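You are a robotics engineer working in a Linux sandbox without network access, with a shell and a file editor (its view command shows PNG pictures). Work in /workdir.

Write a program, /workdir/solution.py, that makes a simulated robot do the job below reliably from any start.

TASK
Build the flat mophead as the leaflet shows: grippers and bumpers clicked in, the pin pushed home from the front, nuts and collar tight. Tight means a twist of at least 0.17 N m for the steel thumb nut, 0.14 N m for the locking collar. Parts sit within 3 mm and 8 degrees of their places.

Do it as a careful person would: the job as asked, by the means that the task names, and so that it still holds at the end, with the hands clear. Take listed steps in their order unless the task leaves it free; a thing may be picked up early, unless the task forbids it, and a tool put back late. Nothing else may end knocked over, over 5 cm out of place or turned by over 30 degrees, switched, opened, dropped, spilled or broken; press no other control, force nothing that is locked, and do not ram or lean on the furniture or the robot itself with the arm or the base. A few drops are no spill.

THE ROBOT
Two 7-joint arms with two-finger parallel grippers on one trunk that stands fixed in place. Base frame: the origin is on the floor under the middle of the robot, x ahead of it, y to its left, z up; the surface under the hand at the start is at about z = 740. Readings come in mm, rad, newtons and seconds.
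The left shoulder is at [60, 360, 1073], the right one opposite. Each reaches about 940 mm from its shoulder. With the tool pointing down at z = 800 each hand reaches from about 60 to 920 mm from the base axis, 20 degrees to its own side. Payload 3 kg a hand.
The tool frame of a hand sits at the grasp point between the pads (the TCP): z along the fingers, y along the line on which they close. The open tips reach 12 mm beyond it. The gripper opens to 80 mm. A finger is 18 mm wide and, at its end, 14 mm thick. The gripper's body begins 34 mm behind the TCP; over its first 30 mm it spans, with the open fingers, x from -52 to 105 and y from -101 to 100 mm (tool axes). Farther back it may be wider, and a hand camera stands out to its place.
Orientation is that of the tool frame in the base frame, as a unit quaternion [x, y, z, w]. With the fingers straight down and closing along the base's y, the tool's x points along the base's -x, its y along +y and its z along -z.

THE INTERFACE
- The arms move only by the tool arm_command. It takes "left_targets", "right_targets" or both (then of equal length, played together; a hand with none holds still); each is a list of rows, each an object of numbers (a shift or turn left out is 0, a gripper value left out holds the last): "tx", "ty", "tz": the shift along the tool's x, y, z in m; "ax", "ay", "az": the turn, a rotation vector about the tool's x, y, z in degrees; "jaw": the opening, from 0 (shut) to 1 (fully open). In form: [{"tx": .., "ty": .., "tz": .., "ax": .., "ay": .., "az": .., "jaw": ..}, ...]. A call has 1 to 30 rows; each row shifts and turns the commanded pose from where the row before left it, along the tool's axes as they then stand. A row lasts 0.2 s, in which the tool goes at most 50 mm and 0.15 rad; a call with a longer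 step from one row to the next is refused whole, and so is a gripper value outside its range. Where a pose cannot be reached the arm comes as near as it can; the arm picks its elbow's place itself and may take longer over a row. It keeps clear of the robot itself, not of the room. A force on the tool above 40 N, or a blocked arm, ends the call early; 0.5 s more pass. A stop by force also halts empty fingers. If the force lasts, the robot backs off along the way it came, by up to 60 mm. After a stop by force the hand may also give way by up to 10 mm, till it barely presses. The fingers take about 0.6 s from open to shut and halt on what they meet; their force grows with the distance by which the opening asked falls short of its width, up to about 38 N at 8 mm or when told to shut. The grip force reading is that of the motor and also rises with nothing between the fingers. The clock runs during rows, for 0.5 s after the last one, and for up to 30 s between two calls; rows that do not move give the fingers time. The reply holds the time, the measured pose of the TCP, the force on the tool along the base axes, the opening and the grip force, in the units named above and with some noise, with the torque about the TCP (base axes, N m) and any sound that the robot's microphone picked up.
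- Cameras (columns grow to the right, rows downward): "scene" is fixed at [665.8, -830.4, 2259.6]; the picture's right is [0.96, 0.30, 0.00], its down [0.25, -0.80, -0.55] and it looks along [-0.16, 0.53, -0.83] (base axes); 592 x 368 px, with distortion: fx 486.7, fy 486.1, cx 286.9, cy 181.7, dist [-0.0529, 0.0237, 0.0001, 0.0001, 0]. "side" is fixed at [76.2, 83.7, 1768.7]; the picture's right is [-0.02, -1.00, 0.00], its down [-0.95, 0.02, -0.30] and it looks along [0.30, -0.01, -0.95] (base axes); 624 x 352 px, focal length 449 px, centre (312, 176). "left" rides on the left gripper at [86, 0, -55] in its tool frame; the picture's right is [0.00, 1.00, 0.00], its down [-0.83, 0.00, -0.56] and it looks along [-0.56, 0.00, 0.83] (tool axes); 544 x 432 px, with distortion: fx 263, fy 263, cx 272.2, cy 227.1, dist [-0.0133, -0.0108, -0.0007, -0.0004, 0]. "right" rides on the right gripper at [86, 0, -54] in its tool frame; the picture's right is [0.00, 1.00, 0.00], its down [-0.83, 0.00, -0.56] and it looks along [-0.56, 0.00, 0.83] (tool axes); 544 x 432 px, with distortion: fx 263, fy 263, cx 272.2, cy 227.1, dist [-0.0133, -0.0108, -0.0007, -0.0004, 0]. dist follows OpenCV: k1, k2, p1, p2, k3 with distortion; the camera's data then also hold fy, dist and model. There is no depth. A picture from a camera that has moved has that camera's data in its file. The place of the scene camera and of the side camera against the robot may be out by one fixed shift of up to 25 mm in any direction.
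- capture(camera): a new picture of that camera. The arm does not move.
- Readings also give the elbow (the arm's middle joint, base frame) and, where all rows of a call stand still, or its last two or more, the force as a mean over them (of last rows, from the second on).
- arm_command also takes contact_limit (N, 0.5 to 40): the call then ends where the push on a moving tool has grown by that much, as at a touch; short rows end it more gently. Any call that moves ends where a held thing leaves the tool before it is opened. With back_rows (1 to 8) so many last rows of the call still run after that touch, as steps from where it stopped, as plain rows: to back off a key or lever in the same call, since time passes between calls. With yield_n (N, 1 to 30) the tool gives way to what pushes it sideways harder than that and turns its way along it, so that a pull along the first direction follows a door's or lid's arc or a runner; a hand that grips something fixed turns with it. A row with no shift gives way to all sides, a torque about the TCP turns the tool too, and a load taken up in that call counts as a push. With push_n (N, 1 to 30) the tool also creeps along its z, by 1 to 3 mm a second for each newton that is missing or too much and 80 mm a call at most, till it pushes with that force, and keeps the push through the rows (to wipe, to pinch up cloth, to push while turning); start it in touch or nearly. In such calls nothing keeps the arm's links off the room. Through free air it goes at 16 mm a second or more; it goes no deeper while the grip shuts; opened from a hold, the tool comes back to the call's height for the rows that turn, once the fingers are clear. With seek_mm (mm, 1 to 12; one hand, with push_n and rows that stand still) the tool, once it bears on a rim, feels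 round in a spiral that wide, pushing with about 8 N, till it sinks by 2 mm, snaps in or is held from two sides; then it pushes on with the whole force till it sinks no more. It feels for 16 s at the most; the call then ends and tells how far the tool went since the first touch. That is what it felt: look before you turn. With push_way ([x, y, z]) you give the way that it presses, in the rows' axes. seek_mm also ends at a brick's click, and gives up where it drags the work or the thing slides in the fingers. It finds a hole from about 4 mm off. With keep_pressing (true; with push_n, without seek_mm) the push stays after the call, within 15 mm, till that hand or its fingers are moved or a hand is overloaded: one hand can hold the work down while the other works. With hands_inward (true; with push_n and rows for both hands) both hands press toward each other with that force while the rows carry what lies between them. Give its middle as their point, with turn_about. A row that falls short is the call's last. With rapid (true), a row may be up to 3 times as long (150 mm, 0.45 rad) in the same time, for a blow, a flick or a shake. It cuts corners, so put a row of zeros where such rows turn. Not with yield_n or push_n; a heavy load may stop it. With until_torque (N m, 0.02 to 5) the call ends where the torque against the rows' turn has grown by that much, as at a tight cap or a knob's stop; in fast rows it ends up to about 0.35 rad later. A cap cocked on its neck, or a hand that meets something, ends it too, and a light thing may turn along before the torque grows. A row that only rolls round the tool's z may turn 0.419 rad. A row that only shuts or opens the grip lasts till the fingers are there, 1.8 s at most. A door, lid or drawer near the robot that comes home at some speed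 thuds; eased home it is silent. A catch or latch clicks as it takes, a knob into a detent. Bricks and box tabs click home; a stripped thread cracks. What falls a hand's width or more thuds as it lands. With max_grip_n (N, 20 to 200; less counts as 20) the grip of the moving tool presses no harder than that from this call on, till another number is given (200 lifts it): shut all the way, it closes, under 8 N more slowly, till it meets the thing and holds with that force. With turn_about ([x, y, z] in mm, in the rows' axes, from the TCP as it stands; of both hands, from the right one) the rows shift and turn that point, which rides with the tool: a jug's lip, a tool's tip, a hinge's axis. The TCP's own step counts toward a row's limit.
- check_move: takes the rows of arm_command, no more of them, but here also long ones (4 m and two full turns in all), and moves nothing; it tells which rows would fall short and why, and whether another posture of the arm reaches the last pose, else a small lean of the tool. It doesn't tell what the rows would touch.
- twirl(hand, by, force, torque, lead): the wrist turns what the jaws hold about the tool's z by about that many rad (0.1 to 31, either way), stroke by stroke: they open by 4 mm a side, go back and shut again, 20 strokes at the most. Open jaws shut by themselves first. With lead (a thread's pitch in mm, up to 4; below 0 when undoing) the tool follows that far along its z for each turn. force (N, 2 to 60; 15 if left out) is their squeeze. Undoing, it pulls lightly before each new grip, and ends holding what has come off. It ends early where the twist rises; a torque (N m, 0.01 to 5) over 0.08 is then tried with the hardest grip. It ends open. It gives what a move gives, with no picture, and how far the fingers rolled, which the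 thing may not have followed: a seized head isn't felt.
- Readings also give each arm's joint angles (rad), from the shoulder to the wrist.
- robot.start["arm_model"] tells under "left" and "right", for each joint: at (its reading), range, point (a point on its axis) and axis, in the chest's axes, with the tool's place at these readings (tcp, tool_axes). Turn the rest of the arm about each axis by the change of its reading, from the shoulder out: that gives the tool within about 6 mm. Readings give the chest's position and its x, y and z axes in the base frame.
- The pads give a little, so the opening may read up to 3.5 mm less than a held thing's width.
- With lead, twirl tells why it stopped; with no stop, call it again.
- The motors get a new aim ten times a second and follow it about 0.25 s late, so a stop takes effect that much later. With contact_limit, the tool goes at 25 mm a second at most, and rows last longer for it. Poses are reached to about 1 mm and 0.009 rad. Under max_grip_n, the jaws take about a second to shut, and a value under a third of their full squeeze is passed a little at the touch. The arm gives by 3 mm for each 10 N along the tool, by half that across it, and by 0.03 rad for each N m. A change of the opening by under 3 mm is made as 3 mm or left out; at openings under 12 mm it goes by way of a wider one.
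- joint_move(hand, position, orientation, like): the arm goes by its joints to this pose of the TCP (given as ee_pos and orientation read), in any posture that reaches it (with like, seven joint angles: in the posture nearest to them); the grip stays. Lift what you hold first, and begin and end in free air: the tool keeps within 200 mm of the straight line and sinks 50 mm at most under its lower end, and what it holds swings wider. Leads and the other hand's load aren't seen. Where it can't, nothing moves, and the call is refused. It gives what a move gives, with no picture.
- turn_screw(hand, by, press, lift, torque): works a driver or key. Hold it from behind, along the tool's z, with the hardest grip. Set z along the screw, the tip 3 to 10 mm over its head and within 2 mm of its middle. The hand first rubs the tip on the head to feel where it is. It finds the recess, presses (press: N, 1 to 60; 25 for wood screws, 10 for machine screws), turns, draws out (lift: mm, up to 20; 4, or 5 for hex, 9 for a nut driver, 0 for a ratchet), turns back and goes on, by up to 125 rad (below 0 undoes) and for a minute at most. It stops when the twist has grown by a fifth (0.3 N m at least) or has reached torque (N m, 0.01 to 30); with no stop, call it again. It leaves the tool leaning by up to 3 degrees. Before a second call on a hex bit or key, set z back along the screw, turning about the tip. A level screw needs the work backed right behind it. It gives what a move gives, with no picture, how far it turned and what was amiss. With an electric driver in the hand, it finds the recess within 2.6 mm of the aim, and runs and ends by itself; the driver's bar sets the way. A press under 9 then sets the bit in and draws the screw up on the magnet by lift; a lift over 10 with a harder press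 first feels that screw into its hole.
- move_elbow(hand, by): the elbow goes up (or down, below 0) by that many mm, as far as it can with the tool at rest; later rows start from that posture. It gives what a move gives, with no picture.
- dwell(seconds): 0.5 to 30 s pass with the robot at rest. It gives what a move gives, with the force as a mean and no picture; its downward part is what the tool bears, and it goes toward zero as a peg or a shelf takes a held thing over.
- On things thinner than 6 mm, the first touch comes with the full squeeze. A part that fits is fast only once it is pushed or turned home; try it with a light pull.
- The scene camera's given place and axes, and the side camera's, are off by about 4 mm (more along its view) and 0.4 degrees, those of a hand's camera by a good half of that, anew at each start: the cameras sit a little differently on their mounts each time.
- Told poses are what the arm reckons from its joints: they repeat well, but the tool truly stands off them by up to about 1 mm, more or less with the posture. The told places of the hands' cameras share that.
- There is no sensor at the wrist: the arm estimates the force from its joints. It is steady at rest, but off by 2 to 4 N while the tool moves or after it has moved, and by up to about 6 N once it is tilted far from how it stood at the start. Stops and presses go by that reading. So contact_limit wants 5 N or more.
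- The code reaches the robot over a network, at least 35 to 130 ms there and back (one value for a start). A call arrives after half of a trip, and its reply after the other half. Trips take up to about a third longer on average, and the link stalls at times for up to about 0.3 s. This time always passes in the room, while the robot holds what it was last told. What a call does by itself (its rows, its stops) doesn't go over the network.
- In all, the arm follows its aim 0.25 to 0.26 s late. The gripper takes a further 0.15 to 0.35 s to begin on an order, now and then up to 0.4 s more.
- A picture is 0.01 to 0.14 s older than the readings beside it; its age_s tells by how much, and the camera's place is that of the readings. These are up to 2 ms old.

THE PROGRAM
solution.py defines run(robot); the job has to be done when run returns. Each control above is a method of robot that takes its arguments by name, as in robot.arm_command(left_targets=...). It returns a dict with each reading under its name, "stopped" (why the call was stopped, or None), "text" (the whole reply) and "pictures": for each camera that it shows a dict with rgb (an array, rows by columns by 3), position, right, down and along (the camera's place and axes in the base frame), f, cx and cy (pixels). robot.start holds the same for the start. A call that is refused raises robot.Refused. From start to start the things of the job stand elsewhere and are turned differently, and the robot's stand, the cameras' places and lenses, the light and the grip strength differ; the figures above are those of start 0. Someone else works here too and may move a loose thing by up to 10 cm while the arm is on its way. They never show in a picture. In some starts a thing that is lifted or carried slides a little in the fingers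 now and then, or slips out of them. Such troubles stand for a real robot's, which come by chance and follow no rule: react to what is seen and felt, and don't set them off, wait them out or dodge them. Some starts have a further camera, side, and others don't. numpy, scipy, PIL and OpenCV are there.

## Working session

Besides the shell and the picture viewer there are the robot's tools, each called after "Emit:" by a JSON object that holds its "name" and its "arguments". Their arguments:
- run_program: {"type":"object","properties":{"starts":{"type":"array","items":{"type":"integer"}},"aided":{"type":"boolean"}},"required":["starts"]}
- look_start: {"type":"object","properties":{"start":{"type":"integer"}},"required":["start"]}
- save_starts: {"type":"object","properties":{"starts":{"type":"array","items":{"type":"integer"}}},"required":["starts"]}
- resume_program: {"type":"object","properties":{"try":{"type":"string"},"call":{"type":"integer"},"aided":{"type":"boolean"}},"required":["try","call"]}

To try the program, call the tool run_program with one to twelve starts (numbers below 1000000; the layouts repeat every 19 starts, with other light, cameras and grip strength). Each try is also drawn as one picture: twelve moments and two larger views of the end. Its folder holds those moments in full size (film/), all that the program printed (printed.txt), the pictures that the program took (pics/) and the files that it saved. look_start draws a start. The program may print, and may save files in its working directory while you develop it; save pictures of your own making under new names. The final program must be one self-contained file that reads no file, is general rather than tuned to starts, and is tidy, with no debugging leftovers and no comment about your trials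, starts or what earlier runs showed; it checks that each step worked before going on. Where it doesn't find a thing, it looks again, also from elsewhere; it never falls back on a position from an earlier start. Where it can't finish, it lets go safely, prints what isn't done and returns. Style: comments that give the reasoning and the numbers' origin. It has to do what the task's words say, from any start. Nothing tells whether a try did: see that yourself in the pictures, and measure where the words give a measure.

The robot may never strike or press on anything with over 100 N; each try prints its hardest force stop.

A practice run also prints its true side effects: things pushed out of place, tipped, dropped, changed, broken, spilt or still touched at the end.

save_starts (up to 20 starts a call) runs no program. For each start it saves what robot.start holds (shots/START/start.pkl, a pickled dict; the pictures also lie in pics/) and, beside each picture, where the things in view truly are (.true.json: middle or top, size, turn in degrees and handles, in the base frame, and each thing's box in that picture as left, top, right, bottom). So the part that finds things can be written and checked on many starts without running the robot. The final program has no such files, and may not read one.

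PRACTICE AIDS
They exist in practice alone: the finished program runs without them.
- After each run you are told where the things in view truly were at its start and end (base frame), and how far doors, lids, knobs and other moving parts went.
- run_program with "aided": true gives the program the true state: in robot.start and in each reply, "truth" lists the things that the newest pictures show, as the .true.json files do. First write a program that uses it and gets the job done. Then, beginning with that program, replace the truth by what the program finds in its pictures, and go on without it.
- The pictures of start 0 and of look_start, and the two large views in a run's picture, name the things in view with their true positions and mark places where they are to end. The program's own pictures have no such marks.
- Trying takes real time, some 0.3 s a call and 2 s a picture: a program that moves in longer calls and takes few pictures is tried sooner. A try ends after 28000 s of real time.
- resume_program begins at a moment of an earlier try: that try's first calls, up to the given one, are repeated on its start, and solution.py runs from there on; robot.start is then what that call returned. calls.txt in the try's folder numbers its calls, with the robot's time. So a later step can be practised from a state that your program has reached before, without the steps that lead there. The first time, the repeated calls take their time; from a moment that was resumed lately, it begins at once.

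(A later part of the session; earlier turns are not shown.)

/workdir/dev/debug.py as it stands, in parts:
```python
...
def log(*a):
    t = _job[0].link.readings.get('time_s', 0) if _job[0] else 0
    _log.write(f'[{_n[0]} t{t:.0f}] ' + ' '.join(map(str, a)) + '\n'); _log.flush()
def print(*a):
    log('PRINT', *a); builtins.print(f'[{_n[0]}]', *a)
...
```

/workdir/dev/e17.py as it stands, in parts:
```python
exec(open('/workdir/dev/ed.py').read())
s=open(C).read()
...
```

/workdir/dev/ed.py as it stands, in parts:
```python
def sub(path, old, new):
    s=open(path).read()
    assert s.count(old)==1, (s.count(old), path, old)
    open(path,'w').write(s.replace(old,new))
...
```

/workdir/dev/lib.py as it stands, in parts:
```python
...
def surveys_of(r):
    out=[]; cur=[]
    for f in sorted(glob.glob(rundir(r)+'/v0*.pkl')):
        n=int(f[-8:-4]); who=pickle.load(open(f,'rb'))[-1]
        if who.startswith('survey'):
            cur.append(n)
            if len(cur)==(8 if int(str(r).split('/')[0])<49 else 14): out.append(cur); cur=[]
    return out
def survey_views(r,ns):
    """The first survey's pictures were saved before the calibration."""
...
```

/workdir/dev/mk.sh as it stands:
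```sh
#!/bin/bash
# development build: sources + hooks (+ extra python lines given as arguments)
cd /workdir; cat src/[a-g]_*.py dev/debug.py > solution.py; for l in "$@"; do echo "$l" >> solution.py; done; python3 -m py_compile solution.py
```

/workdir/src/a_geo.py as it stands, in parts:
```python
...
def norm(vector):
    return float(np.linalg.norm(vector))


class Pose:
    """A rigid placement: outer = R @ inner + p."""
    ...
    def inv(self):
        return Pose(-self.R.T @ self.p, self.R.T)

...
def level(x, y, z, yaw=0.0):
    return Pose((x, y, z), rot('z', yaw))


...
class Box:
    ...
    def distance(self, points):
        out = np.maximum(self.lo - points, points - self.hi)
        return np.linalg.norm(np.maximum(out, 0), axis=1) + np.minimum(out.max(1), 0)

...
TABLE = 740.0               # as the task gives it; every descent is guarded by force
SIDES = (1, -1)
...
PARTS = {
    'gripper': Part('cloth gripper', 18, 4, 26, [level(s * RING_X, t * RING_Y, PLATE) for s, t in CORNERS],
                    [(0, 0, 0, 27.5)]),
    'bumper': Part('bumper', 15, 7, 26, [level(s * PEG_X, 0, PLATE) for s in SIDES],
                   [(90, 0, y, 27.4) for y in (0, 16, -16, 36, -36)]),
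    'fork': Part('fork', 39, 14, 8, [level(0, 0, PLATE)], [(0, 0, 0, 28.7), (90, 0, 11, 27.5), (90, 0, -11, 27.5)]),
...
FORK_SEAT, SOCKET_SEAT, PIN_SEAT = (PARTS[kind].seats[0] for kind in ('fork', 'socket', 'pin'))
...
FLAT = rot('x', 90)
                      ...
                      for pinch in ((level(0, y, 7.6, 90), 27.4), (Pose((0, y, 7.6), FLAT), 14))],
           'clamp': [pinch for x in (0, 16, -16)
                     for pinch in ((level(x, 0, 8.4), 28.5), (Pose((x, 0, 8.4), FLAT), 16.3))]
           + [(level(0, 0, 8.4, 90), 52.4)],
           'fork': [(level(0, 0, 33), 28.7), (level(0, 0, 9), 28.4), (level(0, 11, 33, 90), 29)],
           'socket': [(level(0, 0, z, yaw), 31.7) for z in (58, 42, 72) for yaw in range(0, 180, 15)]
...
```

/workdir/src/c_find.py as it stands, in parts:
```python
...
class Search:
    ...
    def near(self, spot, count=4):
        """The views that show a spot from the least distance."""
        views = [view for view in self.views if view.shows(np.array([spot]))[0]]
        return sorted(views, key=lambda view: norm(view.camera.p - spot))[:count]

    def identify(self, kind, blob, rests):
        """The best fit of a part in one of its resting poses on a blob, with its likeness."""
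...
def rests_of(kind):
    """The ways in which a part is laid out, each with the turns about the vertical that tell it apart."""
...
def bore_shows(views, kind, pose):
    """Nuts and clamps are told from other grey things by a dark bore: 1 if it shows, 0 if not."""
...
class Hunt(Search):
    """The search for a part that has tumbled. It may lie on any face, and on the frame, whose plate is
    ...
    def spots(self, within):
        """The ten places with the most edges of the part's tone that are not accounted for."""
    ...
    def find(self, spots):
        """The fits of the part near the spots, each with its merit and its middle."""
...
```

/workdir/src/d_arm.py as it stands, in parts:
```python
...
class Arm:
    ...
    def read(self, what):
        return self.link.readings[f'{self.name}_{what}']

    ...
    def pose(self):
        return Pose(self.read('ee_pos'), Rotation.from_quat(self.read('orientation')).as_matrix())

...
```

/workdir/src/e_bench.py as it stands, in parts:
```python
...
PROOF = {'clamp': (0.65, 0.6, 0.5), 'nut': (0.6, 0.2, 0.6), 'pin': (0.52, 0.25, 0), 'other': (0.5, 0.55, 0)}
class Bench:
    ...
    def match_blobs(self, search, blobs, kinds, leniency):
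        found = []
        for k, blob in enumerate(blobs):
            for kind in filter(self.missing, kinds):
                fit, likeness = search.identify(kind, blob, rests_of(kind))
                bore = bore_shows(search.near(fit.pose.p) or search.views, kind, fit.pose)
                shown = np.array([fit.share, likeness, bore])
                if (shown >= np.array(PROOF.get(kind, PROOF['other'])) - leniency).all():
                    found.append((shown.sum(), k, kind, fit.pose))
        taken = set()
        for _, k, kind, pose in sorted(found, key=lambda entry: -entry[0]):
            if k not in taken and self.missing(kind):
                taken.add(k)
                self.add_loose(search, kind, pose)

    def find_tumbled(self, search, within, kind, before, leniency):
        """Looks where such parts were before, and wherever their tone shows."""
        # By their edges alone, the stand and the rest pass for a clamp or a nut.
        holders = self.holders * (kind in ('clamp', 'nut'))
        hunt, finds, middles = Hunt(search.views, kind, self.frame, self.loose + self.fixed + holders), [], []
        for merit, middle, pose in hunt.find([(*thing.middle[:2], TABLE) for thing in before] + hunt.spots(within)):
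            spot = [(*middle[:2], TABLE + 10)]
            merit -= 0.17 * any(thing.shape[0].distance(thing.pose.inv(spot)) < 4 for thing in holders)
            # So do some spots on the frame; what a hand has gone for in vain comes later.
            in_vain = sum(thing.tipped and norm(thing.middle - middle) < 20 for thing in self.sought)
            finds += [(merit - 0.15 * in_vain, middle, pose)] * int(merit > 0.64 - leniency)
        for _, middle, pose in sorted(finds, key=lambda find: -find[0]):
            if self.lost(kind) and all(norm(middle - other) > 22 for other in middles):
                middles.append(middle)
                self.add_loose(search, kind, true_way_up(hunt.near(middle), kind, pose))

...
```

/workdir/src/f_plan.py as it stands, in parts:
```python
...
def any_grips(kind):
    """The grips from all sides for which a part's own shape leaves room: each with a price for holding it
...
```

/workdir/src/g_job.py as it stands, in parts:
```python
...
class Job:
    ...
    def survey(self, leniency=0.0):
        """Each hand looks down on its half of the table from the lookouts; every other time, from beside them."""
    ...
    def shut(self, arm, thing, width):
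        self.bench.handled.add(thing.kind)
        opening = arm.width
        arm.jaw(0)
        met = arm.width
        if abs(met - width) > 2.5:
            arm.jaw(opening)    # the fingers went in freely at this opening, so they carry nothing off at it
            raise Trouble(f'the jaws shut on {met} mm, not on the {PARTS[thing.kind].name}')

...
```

```bash
cd /workdir; export OMP_NUM_THREADS=1; sed -n 80,120p dev/lib.py; cat dev/sv.py; grep -n "def distance" -B12 src/a_geo.py | grep -n "class \|def distance"; grep -n "^class \|def distance" src/a_geo.py; head -c 600 runs/053_start179/log.txt; grep -h " shut " runs/053_start179/log.txt | head -3
```

```text
        if who.startswith('survey'):
            cur.append(n)
            if len(cur)==(8 if int(str(r).split('/')[0])<49 else 14): out.append(cur); cur=[]
    return out
def survey_views(r,ns):
    """The first survey's pictures were saved before the calibration."""
    vs=[runview(r,n) for n in ns]
    if vs[0].tint is None:
        for grp in (vs[:len(vs)//2],vs[len(vs)//2:]):
            a=Arm.__new__(Arm); a.link=None; a.name=grp[0].name
            class L: readings={a.name+'_grip_width':grp[0].w}
            a.link=L; a.calibrate(grp)
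    return vs
# sv.py RUN:call:x,y,z[:half] ... the four nearest survey views of a spot, from the first survey after that call
exec(open('/workdir/dev/lib.py').read())
ims=[]
for a in sys.argv[1:]:
    r,n,c,*rest=a.split(':'); c=np.array(eval(c),float); h=int(rest[0]) if rest else 45
    ns=[s for s in surveys_of(r) if s[0]>=int(n)][0]; vs=survey_views(r,ns)
    near=sorted([v for v in vs if v.shows(c[None])[0]],key=lambda v:norm(v.camera.p-c))[:4]
    for v in (near*4)[:4]:
        px=np.clip(v.project(c).astype(int),h,v.size-h); ims.append(zoom(v,(*(px-h),*(px+h)),240,(),f'{r} {ns[vs.index(v)]}'))
tile(ims,4)
13:110:    def distance(self, points):
41:class Pose:
96:class Box:
110:    def distance(self, points):
132:class Round:
185:class Hole(Round):
198:class Groove(Box):
204:class Placed:
[0 t0] STEP making room for the pin
[1 t2]   try_routes<park<stand_clear R J  (440.2, -369.2, 1034.7; yaw 0.1, lean 20.0) F[0.6 0.  0.2] Mz0.14 w79.9 g0.1 
[2 t4]   try_routes<park<stand_clear R 1 {'contact_limit': 12} (440.0, -370.2, 1034.8; yaw 0.1, lean 20.0) F[0.3 0.6 0.8] Mz0.11 w79.9 g0.1 
[3 t5]   try_routes<park<stand_clear L J  (439.8, 370.2, 1034.7; yaw -0.0, lean 19.9) F[1.6 0.3 0.3] Mz-0.11 w79.9 g0.0 
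[5 t6]   survey L J  (439.9, 249.9, 1034.8; yaw -0.2, lean 32.0) F[ 3.3 -1.  -0.4] Mz-0.29 w79.9 g0.0 
[7 t8]   survey L J  (440.2, 124.8, 1034.4; yaw -0.1, lean 20.1) F[ 1.8  0.3 -0
```

```bash
cd /workdir; export OMP_NUM_THREADS=1; grep -h "shut<" runs/053_start179/log.txt | head -2; grep -h "PLAN" runs/053_start179/log.txt | head -2; python3 - <<'E'
import glob,re,collections,numpy as np
D=collections.defaultdict(list)
for f in sorted(glob.glob('/workdir/runs/0[45][0-9]_start*/log.txt')):
    if int(f.split('/')[3][:3])<45: continue
    cur=None
    for l in open(f):
        m=re.search(r"PLAN \w+ \('?(\w+)'?,.*'w', ([\d.]+).*'tipped', (\w+)",l) or re.search(r"PLAN \w+ \('?(\w+).*?\bw'?,? ([\d.]+).*tipped'?,? (\w+)",l)
        if m: cur=(m[1],float(m[2]),m[3])
        if 'shut<grip' in l and cur:
            w=float(re.search(r' w([\d.]+)',l)[1]); D[cur].append((w-cur[1],f.split('/')[3]))
for k in sorted(D):
    d=np.array([x[0] for x in D[k]]); ok=d[np.abs(d)<=2.5]
    print(k,len(d),np.percentile(ok,(0,2,50,98,100)).round(1) if len(ok) else '', 'out',d[np.abs(d)>2.5].round(1))
E
```

```text
[40 t76]   shut<grip<take L 1  (738.5, 407.5, 758.3; yaw -45.0, lean 0.1) F[ 1.4 -0.3 -0.2] Mz-0.13 w27.7 g23.3 
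[65 t110]   shut<grip<take L 1  (567.8, 283.9, 757.6; yaw -60.4, lean 0.5) F[ 0.4 -0.6  0.5] Mz-0.1 w27.7 g23.2 
[31 t37] PLAN gripper ('gripper', np.float64(10.1), 'left', 'grasp', (737.0, 407.7, 758.0; yaw -45.0, lean 0.0), 'w', 27.5, 'seat', (-124.0, 24.0, 10.0; yaw -0.0, lean 0.0), 'tool', (626.2, 181.4, 768.0; yaw -39.4, lean 0.0), 'tipped', False, (737.0, 407.7, 740.0; yaw -45.0, lean 0.0))
[56 t98] PLAN gripper ('gripper', np.float64(10.1), 'left', 'grasp', (566.8, 284.3, 758.0; yaw -60.0, lean 0.0), 'w', 27.5, 'seat', (-124.0, -24.0, 10.0; yaw -0.0, lean 0.0), 'tool', (579.1, 176.4, 768.0; yaw -39.6, lean 0.0), 'tipped', False, (566.8, 284.3, 740.0; yaw -60.0, lean 0.0))
('bumper', 14.0, 'True') 2 [1.4 1.4 1.4 1.4 1.4] out []
('bumper', 27.4, 'False') 111 [-0.1 -0.1  0.   0.4  0.4] out []
('bumper', 27.4, 'True') 3 [0.  0.  0.  0.2 0.2] out []
('clamp', 16.3, 'True') 5  out [ -6.8 -16.3  12.8  -6.8  11.4]
('clamp', 28.5, 'False') 112 [-0.2 -0.2  0.1  2.3  2.3] out []
('clamp', 28.5, 'True') 3 [0.1 0.1 0.2 0.2 0.2] out []
('clamp', 52.4, 'False') 9 [-0.4 -0.4 -0.1  0.   0. ] out []
('clamp', 52.4, 'True') 3 [-0.2 -0.2 -0.1  0.2  0.2] out []
('collar', 38.9, 'False') 49 [-0.8 -0.7  0.   0.4  0.5] out []
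('collar', 38.9, 'True') 2 [-0.7 -0.7 -0.3  0.1  0.1] out []
('fork', 27.5, 'False') 16 [-0.2 -0.2  0.   0.2  0.2] out []
('fork', 27.5, 'True') 8 [-0.5 -0.5 -0.5 -0.1 -0.1] out [2.9 2.9 2.9 2.9 2.9]
('fork', 28.7, 'False') 42 [-0.2 -0.   0.1  0.2  0.2] out []
('fork', 28.7, 'True') 3 [0.1 0.1 0.2 0.2 0.2] out []
('fork', 29.0, 'True') 2 [-2.  -2.  -1.8 -1.5 -1.5] out []
('gripper', 27.5, 'False') 208 [-0.4 -0.2  0.1  0.4  0.6] out []
('gripper', 27.5, 'True') 12 [-0.6 -0.5  0.2  0.5  0.6] out []
('nut', 13.4, 'True') 1  out [-13.4]
('nut', 23.8, 'False') 101 [-0.4 -0.3  0.   0.5  0.6] out []
('nut', 23.8, 'True') 11 [-0.7 -0.6  0.   0.5  0.6] out []
('pin', 13.5, 'False') 74 [-0.1  0.   0.3  0.6  0.6] out []
('socket', 31.7, 'False') 54 [-0.4 -0.4 -0.1  0.1  0.1] out []
('socket', 31.7, 'True') 14 [-1.3 -1.3 -0.8 -0.4 -0.4] out []
```

```bash
cd /workdir; export OMP_NUM_THREADS=1; sed -n 96,215p src/a_geo.py; sed -n 1,24p src/e_bench.py
```

```text
class Box:
    """A box along a part's axes. The tone names its colour; drawn tells if its edges are matched."""

    def __init__(self, x, y, z, tone='grey', drawn=True):
        self.lo, self.hi = np.sort(np.array([x, y, z], float), axis=1).T
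        self.tone, self.drawn = tone, drawn

    def enter(self, eye, rays, grow=0.0):
        """How far along each ray the solid begins (inf for a miss)."""
        rays = np.where(np.abs(rays) < 1e-9, 1e-9, rays)
        a, b = (self.lo - grow - eye) / rays, (self.hi + grow - eye) / rays
        near, far = np.minimum(a, b).max(1), np.maximum(a, b).min(1)
        return np.where((near < far) & (far > 0), near, np.inf)

    def distance(self, points):
        out = np.maximum(self.lo - points, points - self.hi)
        return np.linalg.norm(np.maximum(out, 0), axis=1) + np.minimum(out.max(1), 0)

    @property
    def corners(self):
        return mesh(*zip(self.lo, self.hi))

    def outline(self, eye, step):
        """Points along the edges, and the edges' directions there."""
        points, tangents = [], []
        for k in range(3):
            i, j = (k + 1) % 3, (k + 2) % 3
            along = spaced(self.lo[k], self.hi[k], step)
            for a, b in itertools.product((self.lo, self.hi), repeat=2):
                edge = np.empty((len(along), 3))
                edge[:, i], edge[:, j], edge[:, k] = a[i], b[j], along
                points.append(edge)
                tangents.append(np.tile(np.eye(3)[k], (len(along), 1)))
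        return np.vstack(points), np.vstack(tangents)


class Round:
    """A cylinder along one of a part's axes; with a bore it is a tube."""

    def __init__(self, axis, at, radius, span, tone='grey', drawn=True, bore=0.0):
        self.k = 'xyz'.index(axis)
        self.across = [i for i in range(3) if i != self.k]
        self.at, self.radius, self.span = np.array(at, float), radius, np.sort(span)
        self.tone, self.drawn, self.bore = tone, drawn, bore

    def _within(self, eye, rays, radius):
        e, d = eye[self.across] - self.at, rays[:, self.across]
        a, b = (d * d).sum(1) + 1e-12, d @ e
        root = np.sqrt(np.maximum(b * b - a * (e @ e - radius * radius), 0))
        return (-b - root) / a, (-b + root) / a

    def enter(self, eye, rays, grow=0.0):
        d = np.where(np.abs(rays[:, self.k]) < 1e-9, 1e-9, rays[:, self.k])
        a, b = (self.span[0] - grow - eye[self.k]) / d, (self.span[1] + grow - eye[self.k]) / d
        near, far = self._within(eye, rays, self.radius + grow)
        near, far = np.maximum(near, np.minimum(a, b)), np.minimum(far, np.maximum(a, b))
        if self.bore:
            first, last = self._within(eye, rays, self.bore - grow)
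            near = np.where((first < near) & (near < last), last, near)
        return np.where((near < far) & (far > 0), near, np.inf)

    def _lift(self, across, along):
        points = np.empty((len(across), 3))
        points[:, self.across], points[:, self.k] = across, along
        return points

    def rims(self, step):
        points, tangents = [], []
        for radius in filter(None, (self.radius, self.bore)):
            angle = spaced(0, 2 * np.pi, min(step / radius, 0.5))
            ring = np.c_[np.cos(angle), np.sin(angle)]
            for end in self.span:
                points.append(self._lift(self.at + radius * ring, end))
                tangents.append(self._lift(ring[:, ::-1] * [-1, 1], 0))
        return points, tangents

    def outline(self, eye, step):
        """The rims, and the two lines along which the eye's rays graze the side."""
        points, tangents = self.rims(step)
        e = eye[self.across] - self.at
        half = np.arccos(min(1.0, self.radius / (np.hypot(*e) + 1e-9)))
        along = spaced(*self.span, step)
        for angle in np.arctan2(e[1], e[0]) + np.array([-half, half]):
            graze = self.at + self.radius * np.array([np.cos(angle), np.sin(angle)])
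            points.append(self._lift(np.tile(graze, (len(along), 1)), along))
            tangents.append(self._lift(np.zeros((len(along), 2)), 1))
        return np.vstack(points), np.vstack(tangents)


class Hole(Round):
    """A narrow bore, of which only the mouths are seen."""

    def __init__(self, axis, at, radius, span):
        super().__init__(axis, at, radius, span, 'hole')

    def enter(self, eye, rays, grow=0.0):
        return np.full(len(rays), np.inf)

    def outline(self, eye, step):
        return tuple(map(np.vstack, self.rims(step / 2)))


class Groove(Box):
    """A recess, of which only the edges are seen."""

    enter = Hole.enter


class Placed:
    """A solid of one part, as it sits on another."""

    def __init__(self, solid, pose, drawn):
        self.solid, self.pose, self.back = solid, pose, pose.inv
        self.tone, self.drawn = solid.tone, solid.drawn and drawn

    def enter(self, eye, rays, grow=0.0):
        return self.solid.enter(self.back(eye), rays @ self.pose.R, grow)

    def outline(self, eye, step):
        points, tangents = self.solid.outline(self.back(eye), step)


# ---------------------------------------------------------------------------------------------
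# What is known of the bench
# ---------------------------------------------------------------------------------------------

class Thing:
    """Something on the table. The hands keep pad mm off its cloud of surface points."""

    def __init__(self, kind, pose, shape=None, pad=4.0):
        self.kind, self.shape, self.pad = kind, shape or SHAPES[kind], pad
        self.move(pose)

    def move(self, pose):
        self.pose = pose
        self.cloud, self.tones = skin(self.shape, pose, 10 if self.kind == 'leaflet' else 5)

    @property
    def middle(self):
        return self.pose(middle_of(self.kind))

    @property
    def tipped(self):
        return self.kind != 'pin' and not stands(self.pose)
```

```bash
cd /workdir; export OMP_NUM_THREADS=1; sed -n 17,80p src/f_plan.py; cat > dev/h1.py <<'E'
exec(open('/workdir/dev/lib.py').read())
from multiprocessing import Pool
def one(r):
    ns=surveys_of(r)[0]; vs=survey_views(r,ns); B=Bench(); out=[]
    if r.startswith('58'): B.built=[('gripper',s) for s in PARTS['gripper'].seats]+[('bumper',s) for s in PARTS['bumper'].seats]+[('fork',FORK_SEAT)]
    def mb(search,blobs,kinds,leniency):
        for blob in blobs:
            for kind in filter(B.missing,kinds):
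                if kind in('clamp','nut'):
                    fit,l=search.identify(kind,blob,rests_of(kind)); bore=bore_shows(search.near(fit.pose.p) or search.views,kind,fit.pose)
                    sh=np.array([fit.share,l,bore])
                    if (sh>=np.array(PROOF[kind])-0.16).all():
                        pin=[t for t in B.loose if t.kind=='pin']
                        out.append((kind,sh.round(2).tolist(),round(min([np.linalg.norm((t.cloud-fit.pose.p)[:,:2],axis=1).min() for t in pin]+[999]))))
        Bench.match_blobs(B,search,blobs,kinds,leniency)
    B.match_blobs=mb
    B.survey(vs)
    return r,out
with Pool(6) as p:
    for r,out in p.imap(one,['58/224','57/224']+[f'53/{k}' for k in range(179,191)]):
        print(r,'near pin:',[o for o in out if o[2]<15],'| clamps',sorted([o[1] for o in out if o[2]>=15 and o[0]=='clamp'],reverse=True)[:3],'nuts',sorted([o[1] for o in out if o[2]>=15 and o[0]=='nut'],reverse=True)[:3])
E
nproc; timeout 550 python3 dev/h1.py
```

```text
def plain_grip(kind, hold, tilt):
    """The tool's pose in a standing part's axes. A tilted hand turns about the middle of its hold, 6 mm past
    the TCP, and rises by as much as the corner of its tips would sink."""
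    (yaw, x, y, _), angle = hold, np.radians(abs(tilt))
    height = PARTS[kind].height - 6 + 9 * np.sin(angle) - 6.4 * (1 - np.cos(angle))
    return downward((x, y, height), yaw, tilt) @ Pose((0, 0, -6))


def grip_of(thing, hold, tilt):
    """The pin is taken by the middle of its head, however it dips."""
    grip = plain_grip(thing.kind, hold, tilt)
    return thing.pose.inv @ level(*thing.pose((-8, 0, 0)), thing.pose.yaw) @ grip if thing.kind == 'pin' else grip


@functools.cache
def any_grips(kind):
    """The grips from all sides for which a part's own shape leaves room: each with a price for holding it
    by an edge or an end, the tool's pose in the part's axes, and the width."""
    cloud, grips = np.vstack([solid.outline(np.ones(3), 3)[0] for solid in SHAPES[kind]]), []
    for (pinch, width), angle, flip, back in itertools.product(PINCHES[kind], range(0, 360, 10), (0, 180), (2, 6, 10)):
        grip = pinch @ Pose(R=rot('y', angle) @ rot('z', flip)) @ Pose((0, 0, -back))
        if min(box.distance(grip.inv(cloud)).min() for box in hand(width + 4)) > 0.5:
            grips.append((back + norm(pinch.p - PINCHES[kind][0][0].p) / 4, grip, width))
    return grips


def stands_up(grip, width, room):
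    """If a hand with this grip can stand its part on the table: from above, with room under the hand's body."""
    return grip.R[2, 2] < -0.57 and lowest(grip, BODY) > room and lowest(grip, fingers(width)) > room - 9


@functools.cache
def hand_solid(width):
    """A hand with the room that its fingers need to open, and points on its edges."""
    boxes = BODY + fingers(width) + fingers(width + 12)
    return boxes, np.vstack([box.outline(None, 5 + norm(box.hi - box.lo) / 20)[0] for box in boxes])


def hands_gap(between, widths):
    """How far two hands stay apart, the second at this pose in the axes of the first; 0 if it is under 2.5 mm."""
    (boxes, points), (other_boxes, other_points) = map(hand_solid, widths)
    gap = np.inf
    for solids, cloud in ((boxes, between(other_points)), (other_boxes, between.inv(points))):
        for box in solids:
            gap = min(gap, box.distance(cloud).min())
            if gap < 2.5:
                return 0.0
    return gap


@functools.cache
def second_grips(kind, grip, width):
    """The handiest plain grips on a part that another hand holds, each with a price and a width."""
    options = []
    for tilt, hold, turn in itertools.product((0, -12, 12, -22, 22, -35), PARTS[kind].holds, copies(kind, Pose())):
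        second = turn @ plain_grip(kind, hold, tilt)
        if len(options) < 12 and grip.R[:, 2] @ second.R[:, 2] < 0.2:
            gap = hands_gap(grip.inv @ second, (round(width), hold[3]))
            options += [(abs(tilt) / 2 + max(9 - gap, 0) ** 2 / 2, second, hold[3])] if gap else []
    return sorted(options, key=lambda option: option[0])[:4]


1
58/224 near pin: [('clamp', [0.65, 0.63, 0.58], 2)] | clamps [[0.86, 0.8, 1.0]] nuts [[0.84, 0.39, 1.0], [0.8, 0.69, 1.0], [0.45, 0.46, 0.84]]
57/224 near pin: [('clamp', [0.62, 0.63, 0.59], 1), ('nut', [0.56, 0.37, 0.59], 1), ('clamp', [0.52, 0.62, 0.99], 2), ('nut', [0.52, 0.37, 0.59], 1), ('clamp', [0.62, 0.63, 0.59], 1), ('clamp', [0.52, 0.62, 0.99], 2)] | clamps [[0.74, 0.78, 1.0]] nuts [[0.77, 0.4, 1.0], [0.75, 0.7, 1.0]]
53/179 near pin: [] | clamps [[0.89, 0.77, 1.0], [0.83, 0.83, 1.0]] nuts [[0.91, 0.7, 1.0], [0.88, 0.71, 1.0]]
53/180 near pin: [] | clamps [[0.95, 0.82, 1.0], [0.82, 0.8, 1.0]] nuts [[0.82, 0.7, 1.0], [0.8, 0.79, 1.0]]
53/181 near pin: [] | clamps [[0.95, 0.83, 1.0], [0.94, 0.82, 1.0]] nuts [[0.9, 0.71, 1.0], [0.87, 0.68, 1.0]]
53/182 near pin: [] | clamps [[0.93, 0.82, 1.0], [0.89, 0.82, 1.0]] nuts [[0.94, 0.62, 1.0], [0.88, 0.7, 1.0]]
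53/183 near pin: [('clamp', [0.53, 0.65, 0.8], 2), ('clamp', [0.51, 0.65, 0.46], 2), ('nut', [0.53, 0.42, 0.62], 2)] | clamps [[0.92, 0.82, 1.0], [0.88, 0.83, 1.0]] nuts [[0.91, 0.74, 1.0], [0.86, 0.68, 1.0]]
53/184 near pin: [] | clamps [[0.95, 0.83, 1.0], [0.79, 0.79, 1.0]] nuts [[0.92, 0.67, 1.0], [0.9, 0.66, 1.0]]
53/185 near pin: [('nut', [0.47, 0.38, 0.48], 4), ('nut', [0.47, 0.38, 0.48], 4)] | clamps [[0.98, 0.87, 1.0], [0.88, 0.78, 1.0]] nuts [[0.9, 0.54, 1.0], [0.44, 0.48, 0.8], [0.44, 0.48, 0.8]]
53/186 near pin: [('clamp', [0.56, 0.62, 0.67], 0), ('nut', [0.46, 0.35, 0.45], 1), ('clamp', [0.56, 0.62, 0.67], 0), ('nut', [0.46, 0.34, 0.46], 2)] | clamps [[0.98, 0.87, 1.0], [0.96, 0.88, 1.0], [0.53, 0.59, 0.57]] nuts [[0.9, 0.67, 1.0], [0.89, 0.39, 1.0], [0.52, 0.48, 0.78]]
53/187 near pin: [] | clamps [[0.98, 0.87, 1.0], [0.86, 0.82, 1.0]] nuts [[0.9, 0.68, 1.0], [0.8, 0.54, 1.0]]
53/188 near pin: [('clamp', [0.6, 0.6, 0.53], 1)] | clamps [[0.96, 0.79, 1.0], [0.8, 0.82, 1.0]] nuts [[0.84, 0.73, 1.0], [0.82, 0.67, 1.0], [0.45, 0.5, 0.53]]
53/189 near pin: [] | clamps [[0.93, 0.77, 1.0], [0.9, 0.89, 1.0]] nuts [[0.9, 0.7, 1.0], [0.87, 0.66, 1.0]]
53/190 near pin: [] | clamps [[0.95, 0.89, 1.0], [0.94, 0.85, 1.0]] nuts [[0.8, 0.66, 1.0], [0.79, 0.68, 1.0]]
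```

```bash
cd /workdir; export OMP_NUM_THREADS=1; python3 - <<'E'
exec(open('dev/ed.py').read())
sub(G,'''        met = arm.width
        if abs(met - width) > 2.5:
''','''        met = arm.width
        # The pads give. A part that stands lies square in the jaws; one that has tumbled may be held askew.
        if not -2.5 < met - width < (2.5 if thing.tipped else 1.6):
''')
sub(A,'''           'clamp': [pinch for x in (0, 16, -16)
                     for pinch in ((level(x, 0, 8.4), 28.5), (Pose((x, 0, 8.4), FLAT), 16.3))]
           + [(level(0, 0, 8.4, 90), 52.4)],
''','''           # By its faces the clamp is taken over a side wall, for a pad would sink into its channel.
           'clamp': [(level(x, 0, 8.4), 28.5) for x in (0, 16, -16)] + [(level(0, 0, 8.4, 90), 52.4)]
           + [(Pose((x, s * 11, 8.4), FLAT), 16.3) for x in (0, 14, -14) for s in SIDES],
''')
sub(E,'''                shown = np.array([fit.share, likeness, bore])
''','''                shown = np.array([fit.share, likeness, bore]) - self.doubt(kind, fit.pose.p)
''')
sub(E,'''        # By their edges alone, the stand and the rest pass for a clamp or a nut.
        holders = self.holders * (kind in ('clamp', 'nut'))
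        hunt, finds, middles = Hunt(search.views, kind, self.frame, self.loose + self.fixed + holders), [], []
        for merit, middle, pose in hunt.find([(*thing.middle[:2], TABLE) for thing in before] + hunt.spots(within)):
            spot = [(*middle[:2], TABLE + 10)]
            merit -= 0.17 * any(thing.shape[0].distance(thing.pose.inv(spot)) < 4 for thing in holders)
            # So do some spots on the frame; what a hand has gone for in vain comes later.
''','''        known = self.loose + self.fixed + self.holders * (kind in GREY)
        hunt, finds, middles = Hunt(search.views, kind, self.frame, known), [], []
        for merit, middle, pose in hunt.find([(*thing.middle[:2], TABLE) for thing in before] + hunt.spots(within)):
            merit -= self.doubt(kind, middle)
            # Some spots on the frame pass for a grey part too, so what a hand has gone for in vain comes later.
''')
sub(E,'''    def find_tumbled(self''','''    def doubt(self, kind, spot):
        """The socket's stand and the rest under the pin pass for a clamp or a nut, which need more proof there."""
        holders = self.holders + [thing for thing in self.loose if thing.kind == 'pin']
        gaps = [np.linalg.norm((thing.cloud - spot)[:, :2], axis=1).min() for thing in holders]
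        return 0.17 * (kind in GREY and min(gaps, default=np.inf) < 5)

    def find_tumbled(self''')
E
grep -n "'clamp', 'nut'\|'nut', 'clamp'" src/*.py; cat dev/ed.py; grep -n "^ROUND" -B2 -A3 src/*.py; grep -n "^def skin" -A18 src/*.py
```

```text
src/c_find.py:203:    if kind not in ('nut', 'clamp'):
src/e_bench.py:35:         ('red', ['collar', 'pin'], 80), ('grey', ['clamp', 'nut'], 100))
src/e_bench.py:209:            if thing.kind in ('nut', 'clamp', 'pin') or seen.mean() < 0.7 or far:
def sub(path, old, new):
    s=open(path).read()
    assert s.count(old)==1, (s.count(old), path, old)
    open(path,'w').write(s.replace(old,new))
def between(path, first, last, new):
    s=open(path).read()
    assert s.count(first)==1, (s.count(first), first)
    a=s.index(first); b=s.index(last,a)
    open(path,'w').write(s[:a]+new+s[b:])
A,B,C,D,E,F,G=[f'/workdir/src/{n}.py' for n in ('a_geo','b_vis','c_find','d_arm','e_bench','f_plan','g_job')]
src/a_geo.py-247-TABLE = 740.0               # as the task gives it; every descent is guarded by force
src/a_geo.py-248-SIDES = (1, -1)
src/a_geo.py:249:ROUND = ('gripper', 'nut', 'collar')
src/a_geo.py-250-CORNERS = tuple(itertools.product(SIDES, SIDES))
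src/a_geo.py-251-PLATE = 10.0                # the frame's thickness
src/a_geo.py-252-BLOCK_TOP = 24.0            # the top of the blocks that carry the studs
src/a_geo.py:229:def skin(shape, pose, step):
src/a_geo.py-230-    """Points on a shape's edges and on the faces that show from above, with their tones."""
src/a_geo.py-231-    eye = pose.inv(pose.p + (0, 1, 1e5))
src/a_geo.py-232-    edges = [pose(solid.outline(eye, step)[0]) for solid in shape]
src/a_geo.py-233-    which = np.concatenate([np.full(len(edge), k) for k, edge in enumerate(edges)])
src/a_geo.py-234-    edges = np.vstack(edges)
src/a_geo.py-235-    rays = pose.inv(mesh(*(spaced(lo, hi, step) for lo, hi in zip(edges.min(0)[:2], edges.max(0))), pose.p[2:])) - eye
src/a_geo.py-236-    depth, hit = first_hit(shape, eye, rays)
src/a_geo.py-237-    met = np.isfinite(depth)
src/a_geo.py-238-    tones = np.array([solid.tone for solid in shape])[np.r_[which, hit[met]]]
src/a_geo.py-239-    return np.vstack([edges, pose(eye + rays[met] * depth[met, None])]), tones
src/a_geo.py-240-
src/a_geo.py-241-
src/a_geo.py-242-# ---------------------------------------------------------------------------------------------
src/a_geo.py-243-# The parts, as measured in close pictures. Each has its origin under its middle, as it stands
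src/a_geo.py-244-# on the table. The frame's x runs along it, and its y points to the back.
src/a_geo.py-245-# ---------------------------------------------------------------------------------------------
src/a_geo.py-246-
src/a_geo.py-247-TABLE = 740.0               # as the task gives it; every descent is guarded by force
```

```bash
cd /workdir; export OMP_NUM_THREADS=1; python3 - <<'E'
exec(open('dev/ed.py').read())
sub(A,"ROUND = ('gripper', 'nut', 'collar')\n","ROUND, GREY = ('gripper', 'nut', 'collar'), ('clamp', 'nut')\n")
sub(C,"if kind not in ('nut', 'clamp'):","if kind not in GREY:")
sub(E,"('grey', ['clamp', 'nut'], 100))","('grey', GREY, 100))")
sub(E,"if thing.kind in ('nut', 'clamp', 'pin') or","if thing.kind in (*GREY, 'pin') or")
E
dev/mk.sh "BUILT=[('gripper',i) for i in range(4)]+[('bumper',0),('bumper',1),('fork',0)]" "_td = Job.to_do
def _until(self):
    for name, step in _td(self):
        if 'thumb nut' in name: return
        yield name, step
Job.to_do = _until
_sv2 = Bench.survey
def _sv3(self, *a):
    _sv2(self, *a)
    self.holders = [t for t in self.holders if norm(t.pose.p[:2] - (736, 174)) > 20]
Bench.survey = _sv3"; python3 -c "
exec(open('/workdir/dev/lib.py').read())
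print(Counter(w for _,_,w in any_grips('clamp')))"
```

```text
Counter({16.3: 1096, 28.5: 584, 52.4: 216})
```

Emit:
{"name": "resume_program", "arguments": {"try": "056_start224", "call": 409, "aided": true}}

```text
start 224: the program ran to its end; ended at 1117 s after 246 calls; force stops 0; side effects: none; picture: runs/059_start224/film.png
truly, at the start (base frame, mm): bare mop frame middle [649.0, 88.0, 766.0], turned -95.0 degrees; saddle clamp middle [726.0, 422.0, 748.0], turned -155.0 degrees; saddle clamp middle [579.0, -151.0, 748.0], turned -9.0 degrees; swivel fork middle [516.0, -24.0, 762.0], turned -60.0 degrees; pole socket middle [811.0, -142.0, 788.0], turned -15.0 degrees; pivot pin middle [511.0, 131.0, 751.0], turned -124.0 degrees; cloth gripper middle [705.0, 326.0, 747.0], turned -88.0 degrees; cloth gripper middle [520.0, 335.0, 747.0], turned 15.0 degrees; cloth gripper middle [615.0, 383.0, 747.0], turned 101.0 degrees; cloth gripper middle [749.0, 260.0, 747.0], turned 79.0 degrees; end bumper middle [802.0, 347.0, 748.0], turned -72.0 degrees; steel thumb nut middle [682.0, -144.0, 747.0], turned 55.0 degrees; end bumper middle [759.0, -265.0, 748.0], turned -96.0 degrees; steel thumb nut middle [553.0, -282.0, 747.0], turned -2.0 degrees; locking collar middle [754.0, -55.0, 751.0], turned 55.0 degrees; socket stand middle [670.0, -230.0, 751.0], turned -90.0 degrees
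truly, at the end (base frame, mm): bare mop frame middle [641.0, 86.0, 766.0], turned -96.0 degrees; saddle clamp middle [646.0, 137.0, 766.0], turned 85.0 degrees; saddle clamp middle [636.0, 35.0, 766.0], turned -96.0 degrees; swivel fork middle [641.0, 86.0, 772.0], turned -96.0 degrees; pole socket middle [811.0, -142.0, 788.0], turned -15.0 degrees; pivot pin middle [511.0, 131.0, 751.0], turned -124.0 degrees; cloth gripper middle [629.0, 212.0, 758.0], turned -93.0 degrees; cloth gripper middle [677.0, 207.0, 758.0], turned 8.0 degrees; cloth gripper middle [653.0, -40.0, 758.0], turned 162.0 degrees; cloth gripper middle [605.0, -35.0, 758.0], turned 26.0 degrees; end bumper middle [658.0, 261.0, 758.0], turned -95.0 degrees; steel thumb nut middle [682.0, -144.0, 747.0], turned 55.0 degrees; end bumper middle [624.0, -89.0, 758.0], turned -96.0 degrees; steel thumb nut middle [553.0, -282.0, 747.0], turned -2.0 degrees; locking collar middle [754.0, -55.0, 751.0], turned 55.0 degrees; pin rest middle [510.0, 131.0, 747.0], turned -124.0 degrees
[55] Trouble in fitting clamp 2: the part was not found, or no hand can get at it.
[246] The mophead is built.
[246] cpu 231 pics 78
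```

```bash
cd /workdir; export OMP_NUM_THREADS=1; python3 dev/lg.py 59/224 50 246 '(PRINT|PLAN|shut|lay L|lay R|heard)' 200 | cut -c1-200 | head -40
```

```text
55 PLAN clamp None
55 PLAN drag None
55 PRINT Trouble in fitting clamp 2: the part was not found or no hand can get at it.
90 PLAN clamp (clamp (52.4) left grasp (730.4 169.7 766.8 14.8 0.2) w 16.3 seat None tool None tipped True (732.6 161.6 753.8 -133.4 89.8))
99 shut L 1 (731.8 171.0 767.7 14.7 0.3) F[0.5 0.2 2.3] w16.5
126 shut R 1 (519.0 -18.1 979.0 -88.0 84.9) F[ 3.2 -3.2 -0.8] w52.4
169 PLAN clamp (clamp (6.4) right grasp (510.8 -32.3 757.9 90.3 0.5) w 52.4 seat None tool None tipped True (510.8 -32.2 743.5 0.3 0.5))
178 shut R 1 (511.3 -34.3 754.6 90.6 0.2) F[ 1.6 0.7 -0.3] w52.4
219 PLAN clamp (clamp (5.0) left grasp (511.4 -32.5 755.0 -180.0 0.0) w 28.5 seat (-51.5 0.0 17.5 180.0 0.0) tool (645.2 135.7 772.5 -95.7 0.0) tipped False (511.4 -32.5 740.0 0.0 0.0))
227 shut L 1 (512.7 -32.7 754.5 179.1 0.3) F[-0.8 -0.4 1.3] w28.6
246 PRINT The mophead is built.
246 PRINT cpu 231 pics 78
```

```bash
cd /workdir; rm -rf keep/src_059; cp -r src keep/src_059; dev/mk.sh "$(cat dev/x_drop2.py)" "DROPS={'clamp':(2,0.7),'nut':(1,0.7)}"; tail -2 solution.py
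```

```text
UNTIL = None
DROPS={'clamp':(2,0.7),'nut':(1,0.7)}
```

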